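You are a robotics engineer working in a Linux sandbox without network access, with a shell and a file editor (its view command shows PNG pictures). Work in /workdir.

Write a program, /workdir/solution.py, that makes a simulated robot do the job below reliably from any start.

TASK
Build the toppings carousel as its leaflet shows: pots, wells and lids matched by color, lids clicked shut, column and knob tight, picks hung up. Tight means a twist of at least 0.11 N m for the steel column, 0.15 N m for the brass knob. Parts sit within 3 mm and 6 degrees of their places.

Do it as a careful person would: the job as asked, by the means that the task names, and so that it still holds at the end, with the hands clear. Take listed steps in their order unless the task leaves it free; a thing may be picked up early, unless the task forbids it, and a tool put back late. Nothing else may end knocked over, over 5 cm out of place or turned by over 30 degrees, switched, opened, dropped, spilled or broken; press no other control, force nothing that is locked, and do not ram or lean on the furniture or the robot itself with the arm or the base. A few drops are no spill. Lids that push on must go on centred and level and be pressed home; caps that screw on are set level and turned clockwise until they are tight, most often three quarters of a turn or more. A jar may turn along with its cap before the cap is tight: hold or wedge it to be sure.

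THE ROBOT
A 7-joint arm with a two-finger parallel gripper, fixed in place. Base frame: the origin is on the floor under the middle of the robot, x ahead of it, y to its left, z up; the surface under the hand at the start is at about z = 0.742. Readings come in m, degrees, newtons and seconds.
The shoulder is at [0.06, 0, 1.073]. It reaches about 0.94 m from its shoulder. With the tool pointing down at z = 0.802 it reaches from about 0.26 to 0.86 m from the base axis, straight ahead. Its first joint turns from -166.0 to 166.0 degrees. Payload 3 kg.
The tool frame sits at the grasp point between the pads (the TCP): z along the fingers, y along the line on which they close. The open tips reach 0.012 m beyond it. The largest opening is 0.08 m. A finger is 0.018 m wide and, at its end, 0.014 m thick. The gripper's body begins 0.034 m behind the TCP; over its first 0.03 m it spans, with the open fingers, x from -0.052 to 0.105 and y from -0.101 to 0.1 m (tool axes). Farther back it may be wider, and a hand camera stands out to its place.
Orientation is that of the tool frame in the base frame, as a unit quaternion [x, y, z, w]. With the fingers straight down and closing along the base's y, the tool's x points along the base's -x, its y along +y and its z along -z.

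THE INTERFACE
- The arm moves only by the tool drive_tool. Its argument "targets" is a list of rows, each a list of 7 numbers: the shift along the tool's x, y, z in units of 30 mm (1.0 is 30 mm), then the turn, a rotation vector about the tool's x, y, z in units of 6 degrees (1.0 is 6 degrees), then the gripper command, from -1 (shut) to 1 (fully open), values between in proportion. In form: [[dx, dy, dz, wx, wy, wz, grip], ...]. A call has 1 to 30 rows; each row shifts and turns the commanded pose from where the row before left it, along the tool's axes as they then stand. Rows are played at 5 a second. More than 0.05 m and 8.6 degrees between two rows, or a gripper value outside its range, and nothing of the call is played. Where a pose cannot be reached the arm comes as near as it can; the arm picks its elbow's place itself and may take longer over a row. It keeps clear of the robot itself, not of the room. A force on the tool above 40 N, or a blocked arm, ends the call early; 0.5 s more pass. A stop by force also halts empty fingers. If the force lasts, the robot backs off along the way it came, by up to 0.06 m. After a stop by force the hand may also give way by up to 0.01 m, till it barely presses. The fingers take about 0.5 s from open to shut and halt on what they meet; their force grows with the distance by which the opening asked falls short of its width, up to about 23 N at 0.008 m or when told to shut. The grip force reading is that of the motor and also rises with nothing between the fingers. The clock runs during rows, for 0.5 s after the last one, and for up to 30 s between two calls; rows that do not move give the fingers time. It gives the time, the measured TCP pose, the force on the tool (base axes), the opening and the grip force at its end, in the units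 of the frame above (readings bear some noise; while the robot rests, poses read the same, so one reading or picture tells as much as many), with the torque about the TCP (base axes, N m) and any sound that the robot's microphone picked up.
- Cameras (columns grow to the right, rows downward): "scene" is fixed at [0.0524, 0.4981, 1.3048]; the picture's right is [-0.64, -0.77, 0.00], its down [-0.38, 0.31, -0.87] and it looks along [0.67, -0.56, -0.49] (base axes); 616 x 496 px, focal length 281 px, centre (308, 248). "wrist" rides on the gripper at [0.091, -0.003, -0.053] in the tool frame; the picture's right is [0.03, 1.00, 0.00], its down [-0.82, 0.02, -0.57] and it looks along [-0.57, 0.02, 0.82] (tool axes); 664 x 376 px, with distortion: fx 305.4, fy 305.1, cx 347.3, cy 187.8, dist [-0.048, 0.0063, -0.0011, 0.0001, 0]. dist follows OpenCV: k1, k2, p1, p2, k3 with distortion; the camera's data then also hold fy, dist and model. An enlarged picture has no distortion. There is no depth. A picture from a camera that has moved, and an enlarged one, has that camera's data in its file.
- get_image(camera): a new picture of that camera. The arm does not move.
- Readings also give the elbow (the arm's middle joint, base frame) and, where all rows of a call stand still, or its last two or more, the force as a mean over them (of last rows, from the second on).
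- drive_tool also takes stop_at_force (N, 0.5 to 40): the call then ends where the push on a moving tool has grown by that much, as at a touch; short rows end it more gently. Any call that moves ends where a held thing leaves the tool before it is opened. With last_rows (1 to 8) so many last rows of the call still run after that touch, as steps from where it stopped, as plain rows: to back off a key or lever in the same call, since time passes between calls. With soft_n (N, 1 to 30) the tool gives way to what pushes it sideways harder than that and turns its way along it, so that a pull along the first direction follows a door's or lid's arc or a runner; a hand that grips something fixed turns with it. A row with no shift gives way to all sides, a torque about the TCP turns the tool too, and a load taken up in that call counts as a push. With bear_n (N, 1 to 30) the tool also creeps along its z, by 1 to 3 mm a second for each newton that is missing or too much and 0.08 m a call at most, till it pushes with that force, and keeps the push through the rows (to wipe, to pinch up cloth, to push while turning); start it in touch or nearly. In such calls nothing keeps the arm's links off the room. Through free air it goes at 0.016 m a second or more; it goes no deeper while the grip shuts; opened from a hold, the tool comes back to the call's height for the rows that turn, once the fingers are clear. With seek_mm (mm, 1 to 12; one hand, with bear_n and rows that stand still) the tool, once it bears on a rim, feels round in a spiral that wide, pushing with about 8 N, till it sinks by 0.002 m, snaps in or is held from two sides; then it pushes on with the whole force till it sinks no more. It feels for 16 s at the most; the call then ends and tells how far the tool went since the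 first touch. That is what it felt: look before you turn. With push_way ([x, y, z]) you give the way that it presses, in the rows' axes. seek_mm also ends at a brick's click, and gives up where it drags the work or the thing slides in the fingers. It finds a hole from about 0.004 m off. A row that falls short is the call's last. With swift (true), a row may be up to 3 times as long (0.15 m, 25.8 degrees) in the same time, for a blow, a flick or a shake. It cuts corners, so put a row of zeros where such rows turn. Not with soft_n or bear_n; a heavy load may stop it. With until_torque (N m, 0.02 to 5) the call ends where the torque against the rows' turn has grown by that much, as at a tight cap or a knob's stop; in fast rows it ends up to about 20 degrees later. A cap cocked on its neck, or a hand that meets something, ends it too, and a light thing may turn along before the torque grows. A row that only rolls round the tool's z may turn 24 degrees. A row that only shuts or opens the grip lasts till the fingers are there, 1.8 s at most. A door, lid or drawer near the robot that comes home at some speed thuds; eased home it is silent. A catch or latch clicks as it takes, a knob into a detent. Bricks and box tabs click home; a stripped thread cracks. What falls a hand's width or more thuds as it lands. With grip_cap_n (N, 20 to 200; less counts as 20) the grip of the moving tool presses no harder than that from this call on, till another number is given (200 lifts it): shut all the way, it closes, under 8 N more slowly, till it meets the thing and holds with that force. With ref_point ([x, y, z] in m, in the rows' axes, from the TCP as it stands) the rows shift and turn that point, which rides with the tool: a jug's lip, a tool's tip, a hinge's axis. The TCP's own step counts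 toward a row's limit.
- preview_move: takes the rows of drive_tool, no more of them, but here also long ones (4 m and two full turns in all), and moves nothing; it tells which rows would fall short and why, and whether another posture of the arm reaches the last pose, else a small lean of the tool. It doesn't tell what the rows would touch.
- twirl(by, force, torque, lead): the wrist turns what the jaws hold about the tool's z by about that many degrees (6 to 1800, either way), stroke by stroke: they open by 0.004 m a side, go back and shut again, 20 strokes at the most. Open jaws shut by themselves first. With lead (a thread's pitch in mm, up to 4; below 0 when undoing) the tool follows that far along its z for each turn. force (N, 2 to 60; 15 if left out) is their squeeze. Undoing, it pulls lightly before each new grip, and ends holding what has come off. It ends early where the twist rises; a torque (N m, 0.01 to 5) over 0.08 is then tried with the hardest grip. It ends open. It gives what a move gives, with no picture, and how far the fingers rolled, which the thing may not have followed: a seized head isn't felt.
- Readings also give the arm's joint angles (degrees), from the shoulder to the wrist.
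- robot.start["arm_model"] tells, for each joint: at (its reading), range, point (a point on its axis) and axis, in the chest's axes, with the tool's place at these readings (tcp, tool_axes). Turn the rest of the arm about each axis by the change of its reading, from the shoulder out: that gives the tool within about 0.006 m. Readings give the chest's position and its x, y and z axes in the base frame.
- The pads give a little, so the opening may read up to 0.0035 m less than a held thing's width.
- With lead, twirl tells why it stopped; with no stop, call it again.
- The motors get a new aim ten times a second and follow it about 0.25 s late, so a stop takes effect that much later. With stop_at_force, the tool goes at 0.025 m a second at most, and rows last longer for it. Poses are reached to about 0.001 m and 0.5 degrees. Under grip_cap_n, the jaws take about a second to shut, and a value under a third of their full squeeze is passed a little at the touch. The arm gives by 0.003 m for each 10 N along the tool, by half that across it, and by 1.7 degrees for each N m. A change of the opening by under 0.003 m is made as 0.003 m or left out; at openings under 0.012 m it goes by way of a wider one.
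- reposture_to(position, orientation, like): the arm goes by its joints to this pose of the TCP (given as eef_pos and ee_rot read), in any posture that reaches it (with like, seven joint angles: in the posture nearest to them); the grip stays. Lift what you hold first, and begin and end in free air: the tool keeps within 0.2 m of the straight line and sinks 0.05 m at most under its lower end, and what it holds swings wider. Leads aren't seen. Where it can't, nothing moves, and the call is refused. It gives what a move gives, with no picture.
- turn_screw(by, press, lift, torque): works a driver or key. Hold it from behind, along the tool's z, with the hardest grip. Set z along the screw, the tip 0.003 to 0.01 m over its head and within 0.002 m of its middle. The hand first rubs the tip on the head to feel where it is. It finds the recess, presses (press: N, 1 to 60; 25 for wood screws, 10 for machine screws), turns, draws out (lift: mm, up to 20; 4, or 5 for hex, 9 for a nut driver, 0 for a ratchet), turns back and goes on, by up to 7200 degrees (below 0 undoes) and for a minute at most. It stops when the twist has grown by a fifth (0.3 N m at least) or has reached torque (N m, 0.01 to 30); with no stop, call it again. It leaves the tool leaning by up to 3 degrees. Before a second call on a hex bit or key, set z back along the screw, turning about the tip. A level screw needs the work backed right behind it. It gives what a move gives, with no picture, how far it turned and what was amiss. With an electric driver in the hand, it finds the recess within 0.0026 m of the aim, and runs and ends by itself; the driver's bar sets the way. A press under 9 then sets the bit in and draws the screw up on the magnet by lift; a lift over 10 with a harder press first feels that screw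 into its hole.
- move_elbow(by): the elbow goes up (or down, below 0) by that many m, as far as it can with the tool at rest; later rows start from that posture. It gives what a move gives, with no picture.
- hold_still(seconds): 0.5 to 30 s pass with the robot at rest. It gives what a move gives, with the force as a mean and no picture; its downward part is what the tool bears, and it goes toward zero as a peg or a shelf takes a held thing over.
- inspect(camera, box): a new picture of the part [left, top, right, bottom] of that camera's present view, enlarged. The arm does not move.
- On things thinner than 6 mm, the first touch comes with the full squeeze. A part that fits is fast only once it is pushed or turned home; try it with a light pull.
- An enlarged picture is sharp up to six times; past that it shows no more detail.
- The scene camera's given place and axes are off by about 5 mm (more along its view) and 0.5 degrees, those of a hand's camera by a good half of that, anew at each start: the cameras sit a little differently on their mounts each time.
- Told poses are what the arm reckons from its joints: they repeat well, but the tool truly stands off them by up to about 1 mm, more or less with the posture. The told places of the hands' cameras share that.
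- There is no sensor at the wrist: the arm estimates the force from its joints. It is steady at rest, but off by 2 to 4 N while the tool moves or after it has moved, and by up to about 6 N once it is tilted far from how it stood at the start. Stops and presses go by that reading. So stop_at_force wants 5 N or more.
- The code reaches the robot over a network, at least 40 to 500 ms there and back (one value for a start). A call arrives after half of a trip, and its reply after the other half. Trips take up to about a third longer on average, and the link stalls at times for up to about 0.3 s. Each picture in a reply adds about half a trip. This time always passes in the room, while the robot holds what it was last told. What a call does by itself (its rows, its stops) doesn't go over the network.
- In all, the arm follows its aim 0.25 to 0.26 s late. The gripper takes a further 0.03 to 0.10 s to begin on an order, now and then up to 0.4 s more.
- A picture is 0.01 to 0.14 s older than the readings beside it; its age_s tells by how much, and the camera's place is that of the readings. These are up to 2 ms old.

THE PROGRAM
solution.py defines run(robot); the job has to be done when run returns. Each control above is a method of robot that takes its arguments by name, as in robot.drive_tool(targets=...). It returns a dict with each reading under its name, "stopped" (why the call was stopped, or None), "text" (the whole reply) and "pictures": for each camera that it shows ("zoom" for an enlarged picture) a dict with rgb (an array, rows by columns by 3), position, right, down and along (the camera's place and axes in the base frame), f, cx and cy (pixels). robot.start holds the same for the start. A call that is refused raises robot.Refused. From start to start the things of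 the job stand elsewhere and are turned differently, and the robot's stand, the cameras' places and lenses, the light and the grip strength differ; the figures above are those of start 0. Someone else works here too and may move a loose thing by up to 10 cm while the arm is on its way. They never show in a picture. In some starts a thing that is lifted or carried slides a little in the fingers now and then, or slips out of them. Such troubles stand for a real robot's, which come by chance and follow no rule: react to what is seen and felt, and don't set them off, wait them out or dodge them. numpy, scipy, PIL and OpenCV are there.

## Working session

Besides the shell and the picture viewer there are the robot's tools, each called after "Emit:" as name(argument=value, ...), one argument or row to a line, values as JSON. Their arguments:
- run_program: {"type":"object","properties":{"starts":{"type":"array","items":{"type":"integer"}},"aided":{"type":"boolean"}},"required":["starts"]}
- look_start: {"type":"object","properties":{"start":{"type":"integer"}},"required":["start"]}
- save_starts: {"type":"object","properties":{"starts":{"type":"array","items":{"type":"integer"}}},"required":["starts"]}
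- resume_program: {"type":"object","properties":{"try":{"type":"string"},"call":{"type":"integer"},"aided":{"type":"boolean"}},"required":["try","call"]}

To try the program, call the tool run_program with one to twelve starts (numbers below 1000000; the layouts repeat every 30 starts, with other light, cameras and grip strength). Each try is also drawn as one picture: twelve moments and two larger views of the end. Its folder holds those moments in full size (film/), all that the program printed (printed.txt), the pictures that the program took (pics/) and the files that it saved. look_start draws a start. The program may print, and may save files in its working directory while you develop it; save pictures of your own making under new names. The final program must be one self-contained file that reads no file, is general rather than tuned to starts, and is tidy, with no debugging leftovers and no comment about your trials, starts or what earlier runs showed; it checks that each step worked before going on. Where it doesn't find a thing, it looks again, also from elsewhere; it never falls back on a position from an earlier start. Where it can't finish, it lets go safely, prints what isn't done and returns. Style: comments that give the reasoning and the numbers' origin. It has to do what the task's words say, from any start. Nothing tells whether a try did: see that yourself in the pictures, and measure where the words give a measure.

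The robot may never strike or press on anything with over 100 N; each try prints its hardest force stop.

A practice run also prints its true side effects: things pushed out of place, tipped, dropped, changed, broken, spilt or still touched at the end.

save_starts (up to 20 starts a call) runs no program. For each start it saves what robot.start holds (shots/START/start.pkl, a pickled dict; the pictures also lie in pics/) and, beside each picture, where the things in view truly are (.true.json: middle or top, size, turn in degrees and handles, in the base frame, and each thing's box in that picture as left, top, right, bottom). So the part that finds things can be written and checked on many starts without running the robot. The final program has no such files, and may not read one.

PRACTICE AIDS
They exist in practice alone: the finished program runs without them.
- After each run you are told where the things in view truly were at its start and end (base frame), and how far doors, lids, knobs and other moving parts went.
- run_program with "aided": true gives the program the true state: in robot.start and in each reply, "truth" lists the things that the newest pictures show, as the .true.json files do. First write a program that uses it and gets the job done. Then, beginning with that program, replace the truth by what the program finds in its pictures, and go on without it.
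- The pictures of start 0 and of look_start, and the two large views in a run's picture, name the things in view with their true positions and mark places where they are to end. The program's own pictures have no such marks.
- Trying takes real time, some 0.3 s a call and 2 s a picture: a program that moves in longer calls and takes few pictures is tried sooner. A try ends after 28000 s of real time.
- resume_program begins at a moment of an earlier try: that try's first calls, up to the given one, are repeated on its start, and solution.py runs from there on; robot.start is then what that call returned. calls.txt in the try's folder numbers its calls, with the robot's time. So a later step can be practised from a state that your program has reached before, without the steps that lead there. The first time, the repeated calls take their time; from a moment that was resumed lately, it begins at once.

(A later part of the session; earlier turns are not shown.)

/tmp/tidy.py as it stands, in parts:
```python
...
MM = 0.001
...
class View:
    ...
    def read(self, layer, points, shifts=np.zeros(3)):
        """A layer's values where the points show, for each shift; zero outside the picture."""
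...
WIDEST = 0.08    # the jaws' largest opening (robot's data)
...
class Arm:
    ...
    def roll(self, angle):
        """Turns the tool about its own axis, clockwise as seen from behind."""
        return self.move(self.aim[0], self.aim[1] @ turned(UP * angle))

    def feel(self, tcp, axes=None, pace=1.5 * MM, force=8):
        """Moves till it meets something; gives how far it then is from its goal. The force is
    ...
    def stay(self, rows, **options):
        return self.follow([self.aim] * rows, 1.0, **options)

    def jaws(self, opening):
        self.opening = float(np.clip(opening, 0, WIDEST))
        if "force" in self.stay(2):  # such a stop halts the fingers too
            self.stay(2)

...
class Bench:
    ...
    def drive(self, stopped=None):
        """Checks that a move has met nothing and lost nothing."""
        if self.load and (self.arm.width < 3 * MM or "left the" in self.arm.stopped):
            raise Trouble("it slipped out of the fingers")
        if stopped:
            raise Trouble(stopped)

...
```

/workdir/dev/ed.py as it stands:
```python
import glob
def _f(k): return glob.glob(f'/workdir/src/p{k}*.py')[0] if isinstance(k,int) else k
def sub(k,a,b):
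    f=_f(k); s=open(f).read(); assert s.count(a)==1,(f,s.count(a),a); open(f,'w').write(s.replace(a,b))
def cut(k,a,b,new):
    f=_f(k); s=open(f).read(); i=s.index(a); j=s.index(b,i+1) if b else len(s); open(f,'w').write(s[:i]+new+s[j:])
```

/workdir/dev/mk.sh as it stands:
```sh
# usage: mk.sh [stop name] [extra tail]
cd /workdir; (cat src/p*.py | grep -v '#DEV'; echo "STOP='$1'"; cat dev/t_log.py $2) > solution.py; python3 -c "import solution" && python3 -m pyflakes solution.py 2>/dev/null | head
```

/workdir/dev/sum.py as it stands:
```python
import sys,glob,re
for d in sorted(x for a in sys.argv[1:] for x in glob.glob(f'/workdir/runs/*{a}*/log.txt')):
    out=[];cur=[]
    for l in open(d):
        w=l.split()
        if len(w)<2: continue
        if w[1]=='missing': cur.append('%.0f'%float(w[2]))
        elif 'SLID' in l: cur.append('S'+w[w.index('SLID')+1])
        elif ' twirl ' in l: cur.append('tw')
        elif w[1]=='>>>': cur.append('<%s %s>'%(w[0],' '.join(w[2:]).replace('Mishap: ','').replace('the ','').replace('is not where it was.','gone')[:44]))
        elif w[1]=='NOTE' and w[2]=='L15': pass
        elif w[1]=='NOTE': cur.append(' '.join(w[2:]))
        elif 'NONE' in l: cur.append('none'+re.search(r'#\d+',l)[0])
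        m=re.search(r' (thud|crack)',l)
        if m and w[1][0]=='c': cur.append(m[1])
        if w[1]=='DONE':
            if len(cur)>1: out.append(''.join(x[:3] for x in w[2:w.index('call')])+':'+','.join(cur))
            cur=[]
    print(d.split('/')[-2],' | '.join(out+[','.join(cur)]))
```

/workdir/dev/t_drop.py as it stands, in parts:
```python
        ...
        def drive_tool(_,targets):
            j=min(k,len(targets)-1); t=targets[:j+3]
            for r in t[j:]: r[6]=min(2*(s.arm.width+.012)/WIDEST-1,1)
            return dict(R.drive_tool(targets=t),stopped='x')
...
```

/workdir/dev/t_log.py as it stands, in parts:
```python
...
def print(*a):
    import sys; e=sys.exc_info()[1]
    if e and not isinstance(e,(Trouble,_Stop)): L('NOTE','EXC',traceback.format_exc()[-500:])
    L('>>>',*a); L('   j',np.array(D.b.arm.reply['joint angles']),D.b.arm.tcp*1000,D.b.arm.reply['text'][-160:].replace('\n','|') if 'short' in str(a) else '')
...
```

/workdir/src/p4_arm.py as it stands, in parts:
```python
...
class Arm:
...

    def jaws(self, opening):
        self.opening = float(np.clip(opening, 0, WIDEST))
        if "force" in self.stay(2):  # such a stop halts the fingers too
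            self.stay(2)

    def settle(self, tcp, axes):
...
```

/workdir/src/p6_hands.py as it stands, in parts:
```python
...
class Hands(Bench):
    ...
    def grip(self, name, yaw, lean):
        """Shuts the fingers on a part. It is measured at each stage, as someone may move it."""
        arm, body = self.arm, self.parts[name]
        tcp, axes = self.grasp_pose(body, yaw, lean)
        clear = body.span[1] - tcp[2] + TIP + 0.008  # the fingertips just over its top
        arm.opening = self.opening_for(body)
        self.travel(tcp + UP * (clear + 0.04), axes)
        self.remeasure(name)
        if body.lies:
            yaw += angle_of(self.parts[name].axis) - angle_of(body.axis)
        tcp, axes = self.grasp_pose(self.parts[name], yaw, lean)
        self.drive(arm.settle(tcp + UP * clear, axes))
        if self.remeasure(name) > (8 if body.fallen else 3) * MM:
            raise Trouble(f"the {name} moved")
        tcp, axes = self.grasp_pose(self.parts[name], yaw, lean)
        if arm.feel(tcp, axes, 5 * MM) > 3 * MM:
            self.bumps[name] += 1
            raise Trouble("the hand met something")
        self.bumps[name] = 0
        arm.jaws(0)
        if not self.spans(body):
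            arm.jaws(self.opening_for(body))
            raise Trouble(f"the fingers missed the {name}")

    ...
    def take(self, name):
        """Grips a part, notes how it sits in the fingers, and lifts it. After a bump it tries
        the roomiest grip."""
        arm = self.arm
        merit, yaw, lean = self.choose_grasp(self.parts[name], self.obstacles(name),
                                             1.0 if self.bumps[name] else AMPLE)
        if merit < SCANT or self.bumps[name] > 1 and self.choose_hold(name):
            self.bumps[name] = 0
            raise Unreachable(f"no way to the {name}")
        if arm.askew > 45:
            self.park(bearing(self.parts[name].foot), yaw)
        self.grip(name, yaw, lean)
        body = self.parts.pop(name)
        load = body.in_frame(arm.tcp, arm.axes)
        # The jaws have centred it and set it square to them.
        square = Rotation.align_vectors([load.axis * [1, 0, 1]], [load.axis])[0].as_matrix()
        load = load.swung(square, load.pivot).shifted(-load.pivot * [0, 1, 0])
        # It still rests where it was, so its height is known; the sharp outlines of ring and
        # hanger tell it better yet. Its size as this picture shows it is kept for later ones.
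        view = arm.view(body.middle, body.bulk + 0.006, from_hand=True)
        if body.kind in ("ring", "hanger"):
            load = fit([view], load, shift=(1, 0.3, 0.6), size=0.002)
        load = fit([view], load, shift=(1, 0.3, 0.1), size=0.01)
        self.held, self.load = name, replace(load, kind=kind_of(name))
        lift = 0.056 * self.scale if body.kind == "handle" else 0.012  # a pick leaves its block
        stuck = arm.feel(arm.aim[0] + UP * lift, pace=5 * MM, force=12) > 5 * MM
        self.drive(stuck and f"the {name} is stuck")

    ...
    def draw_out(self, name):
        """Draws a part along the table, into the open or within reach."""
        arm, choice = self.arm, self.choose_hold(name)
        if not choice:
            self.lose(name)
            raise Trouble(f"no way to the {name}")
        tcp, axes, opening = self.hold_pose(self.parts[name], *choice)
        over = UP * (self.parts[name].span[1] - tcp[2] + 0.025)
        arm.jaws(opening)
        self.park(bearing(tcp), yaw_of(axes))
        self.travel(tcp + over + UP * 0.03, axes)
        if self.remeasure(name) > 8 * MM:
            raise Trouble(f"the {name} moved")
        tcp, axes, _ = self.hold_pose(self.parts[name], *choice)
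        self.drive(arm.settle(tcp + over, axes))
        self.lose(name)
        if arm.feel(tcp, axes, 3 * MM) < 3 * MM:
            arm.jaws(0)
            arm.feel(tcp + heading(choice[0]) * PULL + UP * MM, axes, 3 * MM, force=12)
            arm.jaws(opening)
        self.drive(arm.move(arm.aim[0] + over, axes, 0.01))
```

View /tmp/a6.png

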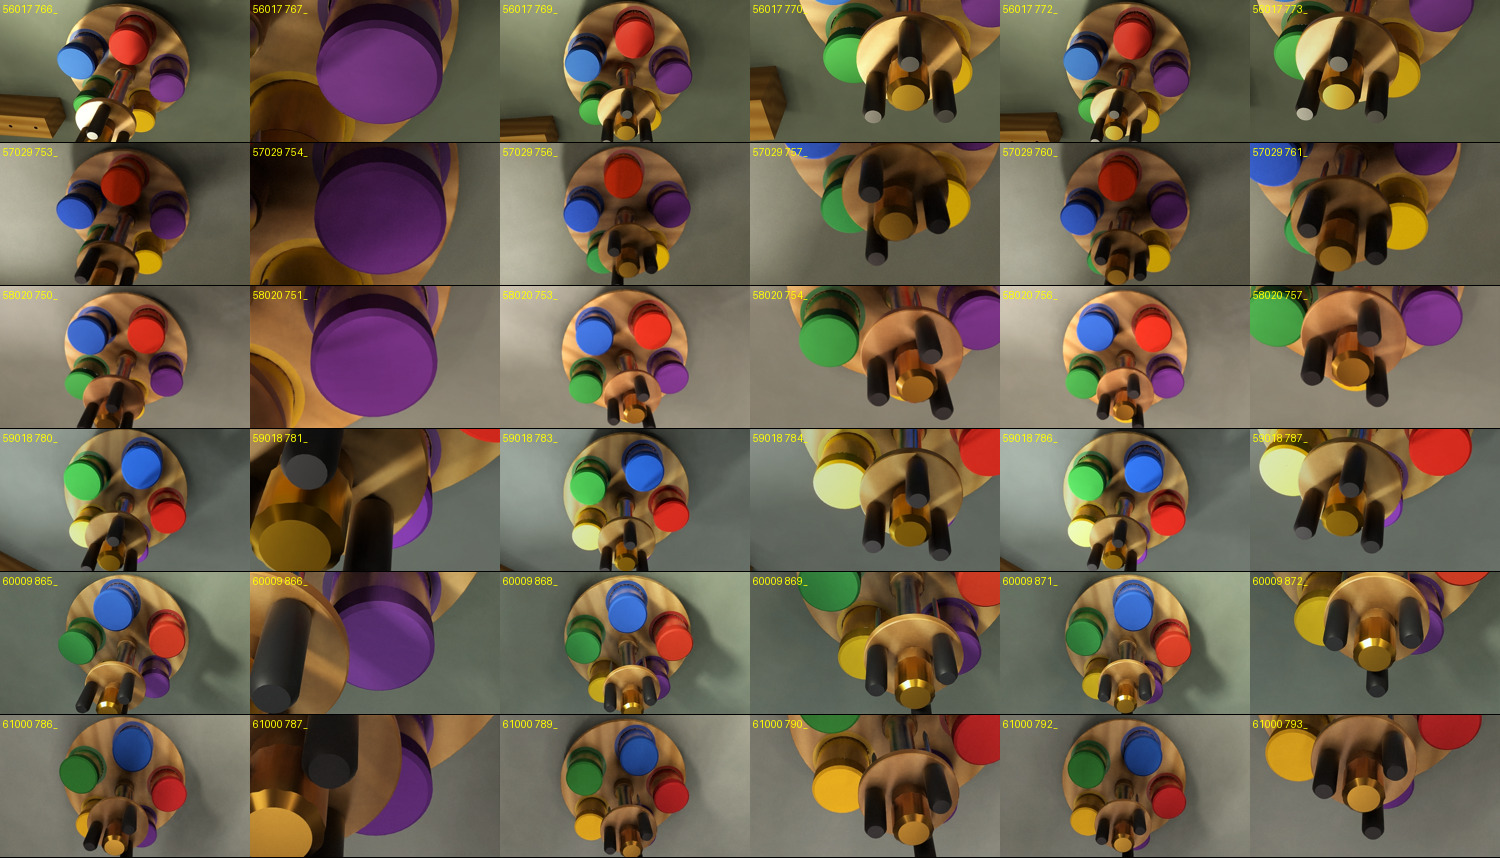

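```bash
cd /workdir && cat dev/t_log.py; cat dev/lg.sh; python3 - <<'E'
L=[l.split() for l in open('runs/059_start54005/calls.txt') if l[0].isdigit()]
out=[];t=0
for l in L:
    d=float(l[1])-t;t=float(l[1])
    if 'inspect' in l[3]: out.append('|')
    else: out.append(('[%s]'%l[0] if d>3 else '')+'%.1f '%d)
print(''.join(out))
E
```

```text
# ======== DEV logging
import pickle, traceback
np.set_printoptions(precision=1, suppress=True, linewidth=200)
_K={'base':'carousel base','ring':'brass ring','turntable':'bamboo turntable','hanger':'pick hanger','pick':'fruit pick','column':'steel column','knob':'brass knob'}
class D: truth=[]; n=0; t=0; out=[]; views=[]; stop=globals().get('STOP'); b=None
def L(*a): D.out.append('%4d '%D.t+' '.join(str(x) for x in a))
def _near(name,body):
    n=_K.get(kind_of(name)) or name.replace(' pot',' topping pot').replace(' lid',' pot lid')
    c=[t for t in D.truth if t['name']==n]
    return min(c,key=lambda t:np.linalg.norm(t['centre']-body.middle)) if c else None
def _tru(name,body):
    t=_near(name,body)
    if not t: return ''
    return 'err%s tilt %s/%.1f yaw %s'%(turned(-UP*yaw_of(D.b.arm.axes))@(body.middle-t['centre'])*1000,t.get('tilt'),body.tilt,t.get('yaw'))
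def _shot(tag,v,b,others=(),extra=None):
    im=(255*(v.rgb/255.)**.75).astype(np.uint8)
    for p in v.edges(b,others)[1]:
        if abs(p).max()<1e4: cv2.circle(im,(int(p[0]*16),int(p[1]*16)),16,(0,255,0),-1,cv2.LINE_AA,4)
    D.n+=1; D.views.append(dict(n=D.n,tag=tag,over=cv2.imencode('.jpg',im[::-1,::-1,::-1])[1],raw=cv2.imencode('.jpg',v.rgb,[1,97])[1],told=v.told,axes=v.told_axes,f=v.f,c=v.centre,hand=v.hand,mount=v.camera.mount,white=v.camera.white,body=(b.kind,b.foot,b.axes,b.scale),others=[(o.kind,o.foot,o.axes,o.scale) for o in others],extra=extra)); return '#%d'%D.n
class _R:
    def __init__(s,r): s.r=r; s.start=r.start; s.Refused=r.Refused; s.k=0
    def __getattr__(s,n):
        def f(**k):
            r=getattr(s.r,n)(**k); s.k+=1; D.t=r.get('time_s',D.t)
            if r.get('truth') and n in('inspect','get_image'): D.truth=r['truth']
            st=str(r.get('stopped') or '')
            if n not in('inspect','get_image','hold_still') and (n!='drive_tool' or st or r.get('heard') or abs(np.array(r['wrist_force'])).max()>9):
                L('   c%d'%s.k,n if n!='drive_tool' else '',k.get('stop_at_force',''),np.array(r['eef_pos'])*1000,'w%.1f'%(r['width']*1000),'F',np.array(r['wrist_force']),'touch' if 'as was asked' in st else st[:70],r.get('heard') or '',r.get('fingers rolled') or '')
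            for l in r.get('text','').split('\n'):
                if 'leant' in l or 'rammed' in l or 'struck' in l: L('NOTE','LEANT',l)
            return r
        return f
def _wrap(cls,n,after):
    f=getattr(cls,n)
    def g(s,*a,**k):
        r=f(s,*a,**k); after(s,r,*a,**k); return r
    setattr(cls,n,g)
_wrap(Arm,'view',lambda s,r,*a,**k:setattr(D,'view',r))
_wrap(Builder,'__init__',lambda s,r,*a:setattr(D,'b',s))
def _s(s,r,name,body,*a,**k):
    o=s.others(name)+([s.load.from_frame(s.arm.tcp,s.arm.axes)] if s.load else []); b=r or body
    L('  sight',name,_shot(name,D.view,b,o),'NONE' if r is None else '','sup %.2f'%D.view.support(b,o),'moved',(b.foot-body.foot)[:2]*1000,'d%.0f'%(1000*np.linalg.norm(D.view.eye-b.middle)),_tru(name,b))
_wrap(Bench,'sight',_s)
def _c(s,r,*a,**k):
    L('  take' if a else '  load',s.held,_shot('load',D.view,s.load),'SLID %.1f'%(np.linalg.norm(s.load.skin-D.load.skin,axis=1).max()*1000) if r else '','sup %.2f'%D.view.support(s.load),s.load.foot*1000,'ax %.1f'%np.degrees(np.arctan2(s.load.axis[0],-s.load.axis[2])),_tru(s.held,s.load.from_frame(s.arm.tcp,s.arm.axes)) if not a else 'sc %.3f'%(s.load.scale/s.scale)); D.load=s.load
_wrap(Hands,'check_load',_c); _wrap(Hands,'take',_c)
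def _f(s,r,tcp,axes=None,*a,**k):
    b=D.b
    if b.held and axes is not None and not k and b.held==ORDER[len(b.built)-1]: L('  missing %.1f'%b.missing(b.held),'off',(turned(-UP*yaw_of(s.axes))@(s.tcp+s.axes@b.load.foot-b.home(b.held).foot))[:2]*1000)
_wrap(Arm,'feel',_f)
_wrap(Builder,'thread_catches',lambda s,r,*a:L('NOTE','caught' if r else 'free'))
_wrap(Builder,'borne_twist',lambda s,r,*a:L('NOTE','T%.2f'%r))
_wrap(Hands,'draw_out',lambda s,r,*a:L('NOTE','drag'))
_wrap(Hands,'choose_hold',lambda s,r,*a:L('  hold',r,a))
_wrap(Builder,'choose_way_in',lambda s,r,*a:L('  way %.1f'%(r[0]*1000),r[1:]))
_wrap(Hands,'choose_rest',lambda s,r,*a:L('NOTE','put-%s%d'%(s.held.split()[-1],r[2])))
_wrap(Hands,'choose_grasp',lambda s,r,*a:L('  grasp %.1f'%(r[0]*1000),np.array(r[1:])))
_wrap(Hands,'grip',lambda s,r,n,y,l:l and L('NOTE','L%d'%l))
_wrap(Bench,'calibrate',lambda s,r,*a:L('cal',s.arm.camera.mount*[1e3,1e3,1e3,1,1,1],'table %.4f scale %.3f'%(s.table,s.scale),_tru('base',s.parts['base'])))
def _sv(s,r,views,names,near,*a):
    if len(names)<4:
        for n in names:
            t=_near(n,s.parts.get(n,s.parts['base']))
            L('SURVEY',n,*([s.parts[n].middle*1000,'tilt %.0f'%s.parts[n].tilt] if n in s.parts else ['not found']),'true',t and (t['centre'],t.get('tilt')),*[_shot('sv',v,s.parts.get(n,s.parts['base']),s.others(n),(n,near,s.table)) for v in views[:4]])
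_wrap(Bench,'survey',_sv)
class _Stop(Exception): pass
def _state(s):
    pickle.dump(dict(parts={n:(o.kind,o.foot,o.axes,o.scale) for n,o in s.parts.items()},mount=s.arm.camera.mount,white=s.arm.camera.white,start=s.robot.start if s.robot.k<99 else None,**{k:getattr(s,k) for k in('table','scale','heights','top','clutter','built','slots','last_at')}),open('state%d.pkl'%len(s.built),'wb'))
_wrap(Bench,'take_stock',lambda s,r,**k:(L('STOCK call',s.robot.k),_state(s)))
def _m(s,r,name):
    if D.truth and len(s.built)%2:
        s.robot.get_image(camera='scene')
        for n,b in s.parts.items():
            t=_near(n,b)
            if t and np.linalg.norm(t['centre']-b.middle)>.006 and n not in PICKS: L('NOTE STALE',n,np.round((t['centre']-b.middle)*1000))
    L('DONE',name,'call',s.robot.k,'j',np.array(s.arm.reply['joint angles']).astype(int))
    if name in('column','purple pot','purple lid','knob'): _state(s)
    if name==D.stop: raise _Stop
_wrap(Builder,'mount',_m)
_print=print
def print(*a):
    import sys; e=sys.exc_info()[1]
    if e and not isinstance(e,(Trouble,_Stop)): L('NOTE','EXC',traceback.format_exc()[-500:])
    L('>>>',*a); L('   j',np.array(D.b.arm.reply['joint angles']),D.b.arm.tcp*1000,D.b.arm.reply['text'][-160:].replace('\n','|') if 'short' in str(a) else '')
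_run=run
def run(robot):
    try: _run(_R(robot))
    except _Stop: pass
    except Exception: print(traceback.format_exc()[-700:])
    _print(D.out[-2][:90])
    open('log.txt','w').write('\n'.join(D.out)+'\n'); pickle.dump(D.views,open('views.pkl','wb'))
# lg.sh run t0 t1
awk -v a=$2 -v b=$3 '$1>=a && $1<=b' /workdir/runs/*$1/log.txt | sed 's/  */ /g; s/\[ /[/g' | cut -c1-${4:-150}
1.0 [2]3.2 |[4]3.7 |[6]3.7 |[8]3.7 |[10]6.1 |[12]4.4 |[14]4.4 |[16]6.7 0.8 |[19]4.4 |2.4 |1.4 [24]6.6 0.8 |[27]3.1 |[29]3.1 |3.0 |[33]3.9 |[35]4.1 |[37]4.1 |[39]4.1 |[41]18.1 |2.5 0.8 |1.5 1.7 |1.3 [50]4.8 ||2.1 |1.1 0.8 0.8 |[59]6.7 1.4 1.0 1.2 2.8 ||[66]6.0 |2.7 |2.2 1.2 |1.2 [74]5.9 |0.9 2.0 1.9 1.3 [80]6.2 |2.6 0.8 0.8 0.8 |2.0 1.2 |1.3 [91]6.1 |2.1 0.8 |1.3 |[98]6.7 2.4 1.6 1.0 1.4 2.8 ||[106]4.4 |2.3 0.8 0.7 0.9 |2.9 1.2 |1.3 [117]5.4 |||2.1 0.8 0.8 0.9 |1.3 0.8 0.8 0.8 |2.4 1.7 [133]3.4 1.4 1.2 1.2 2.0 [138]5.0 |2.5 0.8 0.8 0.8 |2.9 1.2 [147]61.3 1.0 [149]3.4 1.2 1.0 1.0 1.2 1.0 1.2 1.2 1.0 1.2 [159]22.2 1.0 1.2 1.0 1.0 1.2 1.0 1.2 1.2 1.0 1.2 2.8 ||[173]5.3 |2.5 0.8 0.8 0.8 |2.3 1.7 |1.3 [184]5.9 ||2.1 |1.3 0.8 0.8 0.8 |[194]3.6 1.5 1.3 1.6 2.8 ||[201]5.1 |2.3 |1.2 [206]3.3 [207]4.2 ||1.8 [211]4.2 |[213]4.0 |[215]5.7 |[217]4.3 |[219]5.7 |2.5 0.8 0.9 0.8 |2.2 1.7 |1.2 [230]7.5 0.8 ||2.1 0.8 0.8 0.8 |1.3 0.8 0.8 0.8 |[244]3.5 1.6 1.0 1.6 2.8 ||[251]7.3 |2.3 0.8 0.8 0.8 |2.3 1.7 |1.3 [262]7.1 ||2.0 0.9 0.9 0.8 |1.3 0.8 0.8 0.8 |[275]3.5 1.7 1.0 1.6 2.8 ||[282]5.5 |2.3 |2.3 1.2 |1.3 [290]5.7 ||2.1 |1.3 |[297]3.4 1.6 1.2 1.6 [301]3.3 ||[304]4.4 |2.3 |2.3 1.2 |1.2 [312]7.6 3.0 ||2.1 0.8 |1.3 0.8 0.8 0.8 |2.7 2.3 1.6 1.2 1.6 2.8 ||[332]7.3 1.2 |2.9 0.8 0.7 0.9 |1.9 1.2 |1.3 [344]4.5 ||2.1 0.8 |1.4 |[352]3.3 1.6 1.2 1.2 1.5 2.2 2.6 1.5 1.0 1.0 1.0 1.0 1.0 1.0 2.8 ||[369]3.8 |2.8 0.8 0.8 1.0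 |1.9 1.7 |1.3 [380]4.3 ||2.1 0.8 0.8 0.8 |1.3 |[390]3.6 1.6 1.2 1.2 1.7 2.7 3.0 1.5 1.0 1.0 1.0 1.0 1.0 1.0 1.0 1.2 2.8 ||[409]3.6 |2.8 |2.0 1.2 |1.3 [417]4.9 ||2.0 |1.3 |[424]3.6 1.7 1.3 1.1 1.6 2.6 2.9 1.4 1.0 1.0 1.0 2.9 ||[438]3.9 |2.8 0.8 0.8 0.8 |2.0 1.6 |1.3 [449]5.4 ||2.1 |1.3 0.8 0.8 0.8 |[459]3.5 1.6 1.2 1.2 1.8 2.2 [465]3.2 1.6 1.0 1.0 3.0 ||[472]5.4 |2.9 0.8 0.8 |1.8 1.7 |1.3 [482]7.5 1.0 ||2.1 0.8 0.9 0.8 |1.2 0.9 |[494]3.3 1.7 1.0 1.2 1.7 2.3 3.0 1.7 1.0 1.0 1.0 1.0 1.0 1.0 1.1 2.9 ||[512]7.1 |2.6 0.8 0.9 0.9 |1.5 1.2 |1.3 [523]6.6 ||2.1 0.8 0.8 0.9 |1.3 |[533]6.0 1.5 1.2 1.2 2.9 ||[540]6.1 |2.5 0.8 |2.1 0.9 1.0 |1.3 [550]6.7 ||2.1 0.8 0.8 0.8 |1.2 0.8 0.8 0.9 |2.6 1.6 [565]3.5 1.4 1.2 1.3 1.4 [570]4.9 |2.3 0.8 0.8 0.8 |2.1 1.2 [579]59.5 1.0 [581]3.4 1.2 1.0 1.2 1.2 1.0 1.2 1.2 1.0 1.5 [591]59.5 1.0 [593]3.5 1.2 1.0 1.2 1.2 1.0 1.2 1.2 1.0 1.2 [603]23.1 1.0 1.2 1.0 1.2 1.2 1.0 1.2 1.2 1.0 1.2 2.9 ||[617]6.1 |2.5 0.8 0.8 0.8 |2.1 1.3 |[627]3.1 [628]7.3 ||2.1 0.8 0.7 |1.3 0.8 0.8 0.8 |[640]6.7 [641]3.1 1.6 1.0 1.6 2.6 ||[648]7.6 1.0 |2.3 0.8 0.8 1.0 |2.2 1.2 |[659]3.1 [660]4.6 ||2.0 |1.3 0.8 0.8 0.8 |[670]6.6 [671]3.5 1.5 1.2 1.6 2.6 ||[678]5.9 |2.4 0.8 0.8 0.8 |2.1 1.2 |[688]3.1 [689]4.9 ||2.1 0.8 0.8 0.8 |1.3 0.8 0.8 0.8 |[702]6.6 [703]3.3 1.5 1.6 1.0 1.6 2.6 ||2.5 ||2.3 ||2.3 ||2.3 ||2.3 ||2.7 ||2.1 ||1.3 1.0 [734]4.1 1.0 
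```

```bash
cd /workdir && cat > solution.py <<'E'
def run(robot):
    print(robot.start["text"])
E
```

```text
(no output)
```

Emit:
resume_program(
  try="059_start54005",
  call=405,
)

```text
start 54005: the program ran to its end; ended at 717 s after 0 calls; force stops 0; side effects: the hand isn't clear of carousel post; picture: runs/060_start54005/film.png
truly, at the start (base frame, m): carousel base middle [0.718, 0.123, 0.768], turned -75.0 degrees; brass ring middle [0.499, 0.155, 0.738], turned -106.0 degrees; bamboo turntable middle [0.831, 0.318, 0.749], turned -69.0 degrees; pick hanger middle [0.833, -0.255, 0.74], turned -74.0 degrees; red topping pot middle [0.593, 0.4, 0.758], turned -121.0 degrees; blue topping pot middle [0.504, 0.434, 0.758], turned 53.0 degrees; green topping pot middle [0.702, 0.521, 0.758], turned -147.0 degrees; yellow topping pot middle [0.589, 0.202, 0.758], turned 103.0 degrees; purple topping pot middle [0.601, 0.315, 0.758], turned -82.0 degrees; fruit pick middle [0.865, -0.006, 0.782], turned -30.0 degrees; fruit pick middle [0.844, -0.048, 0.782], turned -134.0 degrees; fruit pick middle [0.823, -0.089, 0.782], turned -4.0 degrees; steel column middle [0.771, -0.025, 0.789], turned 90.0 degrees; brass knob middle [0.825, 0.132, 0.744], turned 121.0 degrees; red pot lid middle [0.44, -0.022, 0.739], turned -90.0 degrees; blue pot lid middle [0.522, 0.066, 0.739], turned -10.0 degrees
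truly, at the end (base frame, m): bamboo turntable middle [0.719, 0.123, 0.777], turned -85.0 degrees; pick hanger middle [0.833, -0.255, 0.74], turned -74.0 degrees; red topping pot middle [0.658, 0.118, 0.793], turned 162.0 degrees; blue topping pot middle [0.704, 0.063, 0.793], turned -25.0 degrees; green topping pot middle [0.771, 0.092, 0.793], turned -72.0 degrees; yellow topping pot middle [0.765, 0.165, 0.793], turned 148.0 degrees; purple topping pot middle [0.694, 0.181, 0.793], turned 25.0 degrees; fruit pick middle [0.865, -0.006, 0.782], turned -30.0 degrees; fruit pick middle [0.844, -0.048, 0.782], turned -134.0 degrees; fruit pick middle [0.823, -0.089, 0.782], turned -4.0 degrees; steel column middle [0.718, 0.123, 0.852], turned -29.0 degrees; brass knob middle [0.732, -0.1, 0.744], turned -165.0 degrees; red pot lid middle [0.658, 0.118, 0.817], turned -158.0 degrees; blue pot lid middle [0.704, 0.063, 0.817], turned 6.0 degrees; green pot lid middle [0.623, -0.02, 0.739], turned -77.0 degrees; yellow pot lid middle [0.702, -0.025, 0.739], turned -97.0 degrees
time_s: 716.8
eef_pos: [0.7006, 0.0636, 0.849]
ee_rot: [-0.307, 0.952, -0.001, -0.001]
wrist_force: [-0.2, -0.2, -0.3]
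torque: [-0.06, 0.06, -0.1]
width: 0.0
gripper_force: 24.9
joint angles: [19.9, 34.4, -15.2, 105.6, 12.6, 41.8, -38.0]
elbow: [0.2971, 0.063, 1.2888]
joints allow a turn about the tool's z of: [180.0, -210.0]
chest position: [-0.0003, 0.0, 1.073]
chest axes: [[1.0, 0.0, 0.0], [0.0, 1.0, 0.0], [0.0, 0.0, 1.0]]
```

```bash
cd /workdir && cp old/v8/solution.py solution.py; grep -h -B6 -A1 -E 'force on the tool|above 40|exceed' runs/0[34]*/log.txt 2>/dev/null | sed 's/  */ /g' | cut -c1-170 | head -70
```

```text
 360 grasp 14.0 [-14.8 0. ]
 360 grasp -3.2 [13.1 0. ]
 360 grasp 5.5 [25.1 0. ]
 360 grasp 5.5 [25.1 0. ]
 366 sight knob #42 sup 0.87 moved [0.4 0.3] d159 err[-0.4 0.2 0.2] tilt 0/0.0 yaw 35.0
 369 sight knob #43 sup 0.93 moved [-0.1 -0.1] d128 err[-0.6 0.1 0.2] tilt 0/0.0 yaw 35.0
 372 c198 [770.9 165. 760.5] w23.1 F [ 1.2 -0.5 -0.2] stopped in row 1: the force on the tool passed its limit at 40 N (the 
 374 take knob #44 sup 0.86 [ 0.3 -0.1 14.5] ax 0.1 sc 0.991
--
 394 grasp 14.0 [-14.8 0. ]
 394 grasp -3.1 [13.1 0. ]
 394 grasp 5.0 [25.1 0. ]
 394 grasp 5.0 [25.1 0. ]
 400 sight knob #47 sup 0.91 moved [-0.2 -0. ] d159 err[-0.6 0.2 0.2] tilt 0/0.0 yaw 35.0
 403 sight knob #48 sup 0.92 moved [-0.1 -0.3] d128 err[-0.8 0. 0.2] tilt 0/0.0 yaw 35.0
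 406 c217 [769.6 165.3 760.3] w30.7 F [ 1.9 -1.9 -1.3] stopped in row 1: the force on the tool passed its limit at 40 N (the 
 408 take knob #49 sup 0.93 [-0.3 -0.2 14.6] ax -0.1 sc 0.992
--
 263 grasp 11.9 [63.4 0. ]
 263 grasp -0.9 [38.7 0. ]
 263 grasp 11.1 [14.7 0. ]
 263 grasp 11.1 [14.7 0. ]
 275 sight knob #32 sup 0.92 moved [-0.4 0.1] d152 err[-0.5 0.4 -0.6] tilt 0/0.0 yaw -67.0
 277 sight knob #33 sup 0.93 moved [-0.1 -0. ] d123 err[-0.6 0.4 -0.6] tilt 0/0.0 yaw -67.0
 280 c150 [764.2 185. 751.4] w24.1 F [-0.2 0. 3.6] stopped in row 1: the force on the tool passed its limit at 40 N (the 
 283 take knob #34 sup 0.95 [-0.1 0. 14.3] ax 0.1 sc 0.992
--
1182 sight knob #164 sup 0.76 moved [ 0.1 -0.1] d123 err[-0.7 -0.1 1. ] tilt 0/0.1 yaw 5.0
1247 c647 twirl [480.7 287. 922.4] w37.6 F [ 0.4 1.8 -1.7] 1080.0
1256 NOTE T0.02
1260 NOTE T0.01
1264 NOTE T0.02
1336 c659 twirl [481.3 287.3 919.5] w38.1 F [-1.2 0.1 -1.4] the twist at the wrist rose to the torque asked for 1002.0
1341 c662 [480.9 287.3 919.7] w23.8 F [-1.3 0.4 -1.1] stopped in row 1: the force on the tool passed its limit at 40 N (the 
1345 NOTE T0.50
--
1111 c609 [543.3 82.2 909.1] w21.1 F [ 0. -1.2 -9.2] 
1113 NOTE caught
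1120 sight knob #147 sup 0.95 moved [0.3 0.2] d150 
1125 sight knob #148 sup 0.97 moved [0.5 0. ] d120 
1190 c621 twirl [543.9 82.8 906.7] w34.4 F [-1.8 0.5 -2.3] 1080.0
1256 c624 twirl [544.5 82.2 904.3] w34.4 F [-1.7 -0.2 -1.9] 1070.0
1262 c627 [544.6 82.6 904.9] w20.9 F [-0.8 0.7 -1.5] stopped in row 1: the force on the tool passed its limit at 40 N (the 
1265 NOTE T-0.01
--
 756 load green lid #32 sup 0.77 [-2. -0.4 15.5] ax -0.8 err[ 0.7 -1.3 0.7] tilt 1/0.3 yaw -18.0
 761 c158 8 [624.1 99.4 832.4] w43.1 F [ 0.7 -1.5 0.8] touch 
 763 c159 8 [623.6 98.9 832. ] w43.1 F [ 0. -1.4 1.7] touch 
 763 missing 2.2 off [1.5 0.8]
 763 load green lid #33 SLID 5.6 sup 0.96 [-2.8 -0.4 14.8] ax 11.8 err[ 0.5 -0.9 0.5] tilt 12/12.7 yaw -18.0
 766 c162 15 [624.4 97.2 843.1] w43.1 F [ 0.7 -6.9 0.8] touch 
 766 >>> Mishap: stopped in row 2: the force on the tool changed by as much as was asked; the commanded pose now lies on the row's line, as far along as the tool got.
 766 j [ 13.8 25.1 -2.3 120.7 -16.1 36.9 -72.3] [624.4 97.2 843.1] 
```

```bash
cd /workdir && sed -n '540,549p' runs/059_start54005/calls.txt; cat > solution.py <<'E'
def run(robot):
    s=robot.start
    print(s["eef_pos"], s["width"], s["wrist_force"], s["stopped"])
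    g=2*s["width"]/0.08-1
    for k in range(12):
        r=robot.drive_tool(targets=[[0]*6+[-1]]*2)
        print(k, r["eef_pos"], r["width"], r["wrist_force"], r["stopped"])
        r=robot.drive_tool(targets=[[0]*6+[g]]*2)
E
```

```text
540 918.4 s drive_tool
541 918.5 s inspect
542 921.0 s drive_tool
543 921.8 s drive_tool
544 921.9 s inspect
545 924.0 s drive_tool
546 924.9 s drive_tool
547 925.9 s drive_tool
548 926.0 s inspect
549 927.3 s drive_tool
```

Emit:
resume_program(
  try="059_start54005",
  call=545,
)

```text
start 54005: the program ran to its end; ended at 953 s after 24 calls; force stops 1, the hardest at 72 N; side effects: the hand isn't clear of carousel knob; picture: runs/061_start54005/film.png
truly, at the start (base frame, m): carousel base middle [0.718, 0.123, 0.768], turned -75.0 degrees; brass ring middle [0.499, 0.155, 0.738], turned -106.0 degrees; bamboo turntable middle [0.831, 0.318, 0.749], turned -69.0 degrees; pick hanger middle [0.833, -0.255, 0.74], turned -74.0 degrees; red topping pot middle [0.593, 0.4, 0.758], turned -121.0 degrees; blue topping pot middle [0.504, 0.434, 0.758], turned 53.0 degrees; green topping pot middle [0.702, 0.521, 0.758], turned -147.0 degrees; yellow topping pot middle [0.589, 0.202, 0.758], turned 103.0 degrees; purple topping pot middle [0.601, 0.315, 0.758], turned -82.0 degrees; fruit pick middle [0.865, -0.006, 0.782], turned -30.0 degrees; fruit pick middle [0.844, -0.048, 0.782], turned -134.0 degrees; fruit pick middle [0.823, -0.089, 0.782], turned -4.0 degrees; steel column middle [0.771, -0.025, 0.789], turned 90.0 degrees; brass knob middle [0.825, 0.132, 0.744], turned 121.0 degrees; red pot lid middle [0.44, -0.022, 0.739], turned -90.0 degrees; blue pot lid middle [0.522, 0.066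, 0.739], turned -10.0 degrees
truly, at the end (base frame, m): bamboo turntable middle [0.718, 0.122, 0.777], turned -84.0 degrees; pick hanger middle [0.718, 0.123, 0.891], turned -33.0 degrees; red topping pot middle [0.658, 0.116, 0.793], turned 163.0 degrees; blue topping pot middle [0.704, 0.062, 0.793], turned -25.0 degrees; green topping pot middle [0.772, 0.091, 0.793], turned -72.0 degrees; yellow topping pot middle [0.764, 0.165, 0.793], turned 149.0 degrees; purple topping pot middle [0.693, 0.18, 0.793], turned 25.0 degrees; steel column middle [0.718, 0.123, 0.852], turned -29.0 degrees; brass knob middle [0.733, -0.099, 0.744], turned -163.0 degrees; red pot lid middle [0.658, 0.116, 0.817], turned -158.0 degrees; blue pot lid middle [0.704, 0.062, 0.817], turned 6.0 degrees; yellow pot lid middle [0.764, 0.165, 0.817], turned -48.0 degrees; purple pot lid middle [0.693, 0.18, 0.817], turned -55.0 degrees; pick block middle [0.844, -0.048, 0.761], turned -117.0 degrees; carousel leaflet middle [1.023, 0.1, 0.865], turned -96.0 degrees; label feeder middle [0.566, -0.513, 0.769], turned -96.0 degrees
[0.7303, -0.0988, 0.7463] 0.0373 [-0.1, 0.3, 0.0] None
0 [0.7305, -0.0993, 0.7462] 0.0327 [-1.1, 1.5, 0.5] stopped in row 1: the force on the tool passed its limit at 72 N (the readings are from after the stop); the commanded pose is now the measured one
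1 [0.7301, -0.0989, 0.7462] 0.0238 [-0.3, 0.7, 1.3] None
2 [0.73, -0.0989, 0.747] 0.0238 [-0.6, 0.1, -0.9] None
3 [0.7305, -0.0992, 0.747] 0.0238 [-1.1, 0.7, -0.5] None
4 [0.7305, -0.0991, 0.7469] 0.0238 [-1.0, 1.0, -0.5] None
5 [0.7305, -0.0991, 0.7469] 0.0238 [-1.1, 0.9, -0.5] None
6 [0.7304, -0.0991, 0.7468] 0.0238 [-1.2, 0.9, -0.5] None
7 [0.7304, -0.0991, 0.7468] 0.0238 [-1.1, 0.9, -0.5] None
8 [0.7304, -0.0991, 0.7467] 0.0238 [-1.1, 0.8, -0.4] None
9 [0.7304, -0.099, 0.7467] 0.0238 [-0.9, 0.7, -0.4] None
10 [0.7303, -0.099, 0.7467] 0.0238 [-1.2, 0.9, -0.5] None
11 [0.7303, -0.099, 0.7466] 0.0238 [-0.9, 0.7, -0.6] None
```

```bash
cd /workdir && cat > solution.py <<'E'
import numpy as np
def run(robot):
    s=robot.start
    g=2*s["width"]/0.08-1
    rng=np.random.default_rng(1)
    for cap in (100,200):
        out=[]
        for k in range(40):
            r=robot.drive_tool(targets=[[0]*6+[-1]]*2,grip_cap_n=cap)
            if k<2: print(cap, r["time_s"], r["width"], r["gripper_force"])
            if r["stopped"]:
                out.append((k,r["stopped"][57:66],r["width"]))
                r=robot.drive_tool(targets=[[0]*6+[-1]]*2)
            r=robot.drive_tool(targets=[[0]*6+[g]]*2)
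            if k<2: print("  open", r["time_s"], r["width"])
            d=rng.uniform(1,3) if k%2==0 else -d
            r=robot.drive_tool(targets=[[0,d/30,0,0,0,0,g]])
        print(cap,out)
E
```

```text
(no output)
```

Emit:
resume_program(
  try="059_start54005",
  call=545,
)

```text
start 54005: the program ran to its end; ended at 1185 s after 245 calls; force stops 5, the hardest at 72 N; side effects: the hand isn't clear of carousel knob; picture: runs/062_start54005/film.png
truly, at the start (base frame, m): carousel base middle [0.718, 0.123, 0.768], turned -75.0 degrees; brass ring middle [0.499, 0.155, 0.738], turned -106.0 degrees; bamboo turntable middle [0.831, 0.318, 0.749], turned -69.0 degrees; pick hanger middle [0.833, -0.255, 0.74], turned -74.0 degrees; red topping pot middle [0.593, 0.4, 0.758], turned -121.0 degrees; blue topping pot middle [0.504, 0.434, 0.758], turned 53.0 degrees; green topping pot middle [0.702, 0.521, 0.758], turned -147.0 degrees; yellow topping pot middle [0.589, 0.202, 0.758], turned 103.0 degrees; purple topping pot middle [0.601, 0.315, 0.758], turned -82.0 degrees; fruit pick middle [0.865, -0.006, 0.782], turned -30.0 degrees; fruit pick middle [0.844, -0.048, 0.782], turned -134.0 degrees; fruit pick middle [0.823, -0.089, 0.782], turned -4.0 degrees; steel column middle [0.771, -0.025, 0.789], turned 90.0 degrees; brass knob middle [0.825, 0.132, 0.744], turned 121.0 degrees; red pot lid middle [0.44, -0.022, 0.739], turned -90.0 degrees; blue pot lid middle [0.522, 0.066, 0.739], turned -10.0 degrees
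truly, at the end (base frame, m): bamboo turntable middle [0.718, 0.122, 0.777], turned -84.0 degrees; pick hanger middle [0.718, 0.123, 0.891], turned -33.0 degrees; red topping pot middle [0.658, 0.116, 0.793], turned 163.0 degrees; blue topping pot middle [0.704, 0.062, 0.793], turned -25.0 degrees; green topping pot middle [0.772, 0.091, 0.793], turned -72.0 degrees; yellow topping pot middle [0.764, 0.165, 0.793], turned 149.0 degrees; purple topping pot middle [0.693, 0.18, 0.793], turned 25.0 degrees; steel column middle [0.718, 0.123, 0.852], turned -29.0 degrees; brass knob middle [0.725, -0.093, 0.744], turned -153.0 degrees; red pot lid middle [0.658, 0.116, 0.817], turned -158.0 degrees; blue pot lid middle [0.704, 0.062, 0.817], turned 6.0 degrees; yellow pot lid middle [0.764, 0.165, 0.817], turned -48.0 degrees; purple pot lid middle [0.693, 0.18, 0.817], turned -55.0 degrees; pick block middle [0.844, -0.048, 0.761], turned -117.0 degrees; carousel leaflet middle [1.023, 0.1, 0.865], turned -96.0 degrees; label feeder middle [0.566, -0.513, 0.769], turned -96.0 degrees
100 924.9 0.0327 3.3
  open 926.9 0.0376
100 928.9 0.0234 31.7
  open 930.1 0.0376
100 [(0, 'at 72 N (', 0.0327), (24, 'at 40 N (', 0.0323)]
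200 1055.5 0.0234 32.4
  open 1056.8 0.0373
200 1058.8 0.0234 31.5
  open 1060.0 0.0373
200 [(3, 'at 40 N (', 0.0327), (4, 'at 40 N (', 0.0234), (7, 'at 40 N (', 0.0234)]
```

```bash
cd /workdir && cat > solution.py <<'E'
import numpy as np
def run(robot):
    s=robot.start
    G=lambda w:2*w/0.08-1
    g=G(s["width"])
    def go(rows,**k):
        r=robot.drive_tool(targets=[[0]*6+[x] for x in rows],**k)
        if r["stopped"]: out.append((n,r["stopped"][60:64],r["width"]))
        if n<1: print(mode,r["time_s"],r["width"],r["gripper_force"])
        return r
    for mode in ("cap20","ramp","plain"):
        out=[]; rng=np.random.default_rng(1)
        for n in range(100):
            if mode=="cap20":
                go([-1]*2,grip_cap_n=20); go([-1]*2,grip_cap_n=200)
            if mode=="ramp":
                go([G(w) for w in np.arange(s["width"]-.0032,0.013,-.0032)]+[-1]*2)
            if mode=="plain":
                go([-1]*2)
            d=rng.uniform(1,3) if n%2==0 else -d
            r=robot.drive_tool(targets=[[0]*6+[g]]*3+[[0,d/30,0,0,0,0,g]])
        print(mode,out,r["eef_pos"])
E
```

```text
(no output)
```

Emit:
resume_program(
  try="059_start54005",
  call=545,
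)

```text
start 54005: the program ran to its end; ended at 2038 s after 700 calls; force stops 0; side effects: the hand isn't clear of carousel knob; picture: runs/063_start54005/film.png
truly, at the start (base frame, m): carousel base middle [0.718, 0.123, 0.768], turned -75.0 degrees; brass ring middle [0.499, 0.155, 0.738], turned -106.0 degrees; bamboo turntable middle [0.831, 0.318, 0.749], turned -69.0 degrees; pick hanger middle [0.833, -0.255, 0.74], turned -74.0 degrees; red topping pot middle [0.593, 0.4, 0.758], turned -121.0 degrees; blue topping pot middle [0.504, 0.434, 0.758], turned 53.0 degrees; green topping pot middle [0.702, 0.521, 0.758], turned -147.0 degrees; yellow topping pot middle [0.589, 0.202, 0.758], turned 103.0 degrees; purple topping pot middle [0.601, 0.315, 0.758], turned -82.0 degrees; fruit pick middle [0.865, -0.006, 0.782], turned -30.0 degrees; fruit pick middle [0.844, -0.048, 0.782], turned -134.0 degrees; fruit pick middle [0.823, -0.089, 0.782], turned -4.0 degrees; steel column middle [0.771, -0.025, 0.789], turned 90.0 degrees; brass knob middle [0.825, 0.132, 0.744], turned 121.0 degrees; red pot lid middle [0.44, -0.022, 0.739], turned -90.0 degrees; blue pot lid middle [0.522, 0.066, 0.739], turned -10.0 degrees
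truly, at the end (base frame, m): bamboo turntable middle [0.718, 0.122, 0.777], turned -84.0 degrees; pick hanger middle [0.718, 0.123, 0.891], turned -33.0 degrees; red topping pot middle [0.658, 0.116, 0.793], turned 163.0 degrees; blue topping pot middle [0.704, 0.062, 0.793], turned -25.0 degrees; green topping pot middle [0.772, 0.091, 0.793], turned -72.0 degrees; yellow topping pot middle [0.764, 0.165, 0.793], turned 149.0 degrees; purple topping pot middle [0.693, 0.18, 0.793], turned 25.0 degrees; steel column middle [0.718, 0.123, 0.852], turned -29.0 degrees; brass knob middle [0.75, -0.11, 0.744], turned -142.0 degrees; red pot lid middle [0.658, 0.116, 0.817], turned -158.0 degrees; blue pot lid middle [0.704, 0.062, 0.817], turned 6.0 degrees; yellow pot lid middle [0.764, 0.165, 0.817], turned -48.0 degrees; purple pot lid middle [0.693, 0.18, 0.817], turned -55.0 degrees; pick block middle [0.844, -0.048, 0.761], turned -117.0 degrees; carousel leaflet middle [1.023, 0.1, 0.865], turned -96.0 degrees; label feeder middle [0.566, -0.513, 0.769], turned -96.0 degrees
cap20 925.6 0.0238 19.5
cap20 926.8 0.0238 32.1
cap20 [] [0.731, -0.0988, 0.7456]
ramp 1345.2 0.0231 28.9
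ramp [] [0.7306, -0.0992, 0.7458]
plain 1756.4 0.0 24.5
plain [] [0.7306, -0.0986, 0.7463]
```

```bash
cd /workdir && cat > solution.py <<'E'
import numpy as np
def run(robot):
    s=robot.start
    G=lambda w:2*w/0.08-1
    g=G(s["width"])
    out={"cap20":[],"plain":[]}; cnt={"cap20":0,"plain":0}
    def go(rows,**k):
        r=robot.drive_tool(targets=[[0]*6+[x] for x in rows],**k)
        if r["stopped"]: out[mode].append((n,r["stopped"][60:64],r["width"]))
        return r
    rng=np.random.default_rng(2)
    for n in range(300):
        mode=rng.choice(["cap20","plain"])
        if mode=="cap20":
            go([-1]*2,grip_cap_n=20); r=go([-1]*2,grip_cap_n=200)
        else:
            r=go([-1]*2)
        if r["width"]<0.021: break
        cnt[mode]+=1
        d=rng.uniform(1,4) if n%2==0 else -d
        go([g]*2)
        robot.drive_tool(targets=[[0,d/30,0,0,0,0,g]])
    print(cnt,out)
E
```

```text
(no output)
```

Emit:
resume_program(
  try="059_start54005",
  call=545,
)

```text
start 54005: the program ran to its end; ended at 1365 s after 399 calls; force stops 4, the hardest at 72 N; side effects: the hand isn't clear of carousel knob; picture: runs/064_start54005/film.png
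truly, at the start (base frame, m): carousel base middle [0.718, 0.123, 0.768], turned -75.0 degrees; brass ring middle [0.499, 0.155, 0.738], turned -106.0 degrees; bamboo turntable middle [0.831, 0.318, 0.749], turned -69.0 degrees; pick hanger middle [0.833, -0.255, 0.74], turned -74.0 degrees; red topping pot middle [0.593, 0.4, 0.758], turned -121.0 degrees; blue topping pot middle [0.504, 0.434, 0.758], turned 53.0 degrees; green topping pot middle [0.702, 0.521, 0.758], turned -147.0 degrees; yellow topping pot middle [0.589, 0.202, 0.758], turned 103.0 degrees; purple topping pot middle [0.601, 0.315, 0.758], turned -82.0 degrees; fruit pick middle [0.865, -0.006, 0.782], turned -30.0 degrees; fruit pick middle [0.844, -0.048, 0.782], turned -134.0 degrees; fruit pick middle [0.823, -0.089, 0.782], turned -4.0 degrees; steel column middle [0.771, -0.025, 0.789], turned 90.0 degrees; brass knob middle [0.825, 0.132, 0.744], turned 121.0 degrees; red pot lid middle [0.44, -0.022, 0.739], turned -90.0 degrees; blue pot lid middle [0.522, 0.066, 0.739], turned -10.0 degrees
truly, at the end (base frame, m): bamboo turntable middle [0.718, 0.122, 0.777], turned -84.0 degrees; pick hanger middle [0.718, 0.123, 0.891], turned -33.0 degrees; red topping pot middle [0.658, 0.116, 0.793], turned 163.0 degrees; blue topping pot middle [0.704, 0.062, 0.793], turned -25.0 degrees; green topping pot middle [0.772, 0.091, 0.793], turned -72.0 degrees; yellow topping pot middle [0.764, 0.165, 0.793], turned 149.0 degrees; purple topping pot middle [0.693, 0.18, 0.793], turned 25.0 degrees; steel column middle [0.718, 0.123, 0.852], turned -29.0 degrees; brass knob middle [0.759, -0.109, 0.744], turned 114.0 degrees; red pot lid middle [0.658, 0.116, 0.817], turned -158.0 degrees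; blue pot lid middle [0.704, 0.062, 0.817], turned 6.0 degrees; yellow pot lid middle [0.764, 0.165, 0.817], turned -48.0 degrees; purple pot lid middle [0.693, 0.18, 0.817], turned -55.0 degrees; pick block middle [0.844, -0.048, 0.761], turned -117.0 degrees; carousel leaflet middle [1.023, 0.1, 0.865], turned -96.0 degrees; label feeder middle [0.566, -0.513, 0.769], turned -96.0 degrees
{'cap20': 53, 'plain': 62} {'cap20': [], 'plain': [(0, '72 N', 0.0238), (3, '40 N', 0.0238), (94, '40 N', 0.0281), (100, '40 N', 0.0228)]}
```

```bash
cd /workdir && python3 - <<'E'
exec(open('/workdir/dev/ed.py').read())
sub(4,'''    def jaws(self, opening):
        self.opening = float(np.clip(opening, 0, WIDEST))
        if "force" in self.stay(2):  # such a stop halts the fingers too
            self.stay(2)
''','''    def jaws(self, opening, **options):
        self.opening = float(np.clip(opening, 0, WIDEST))
        if "force" in self.stay(2, **options):  # such a stop halts the fingers too
            self.stay(2)

    def clasp(self):
        """Shuts the jaws on a part without striking it: under the least cap on their force they
        close at half speed, and the greatest lifts the cap again (robot's data)."""
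        for cap in (20, 200):
            self.jaws(0, grip_cap_n=cap)
''')
sub(6,'''        self.bumps[name] = 0
        arm.jaws(0)
''','''        self.bumps[name] = 0
        arm.clasp()
''')
sub(6,'''        if arm.feel(tcp, axes, 3 * MM) < 3 * MM:
            arm.jaws(0)
''','''        if arm.feel(tcp, axes, 3 * MM) < 3 * MM:
            arm.clasp()
''')
sub(7,'''        arm = self.arm
        arm.jaws(0)
        self.drive(arm.roll(8))
''','''        arm = self.arm
        arm.clasp()
        self.drive(arm.roll(8))
''')
E
grep -n 'jaws(0)\|clasp' src/*.py; bash dev/mk.sh; cat dev/s.sh
```

```text
src/p4_arm.py:160:    def clasp(self):
src/p6_hands.py:102:        arm.clasp()
src/p6_hands.py:308:            arm.clasp()
src/p7_job.py:238:        arm.jaws(0)
src/p7_job.py:256:        arm.clasp()
cd /workdir; python3 dev/sum.py $1 | sed 's/T-\?0\.[0-9]*,\?//g; s/none#[0-9]*,none/none/g; s/it slipped out of fingers./slip/g; s/[0-9],caught,\(tw,\)*//g; s/^[0-9]*_start//' | cut -c1-${2:-520}
```

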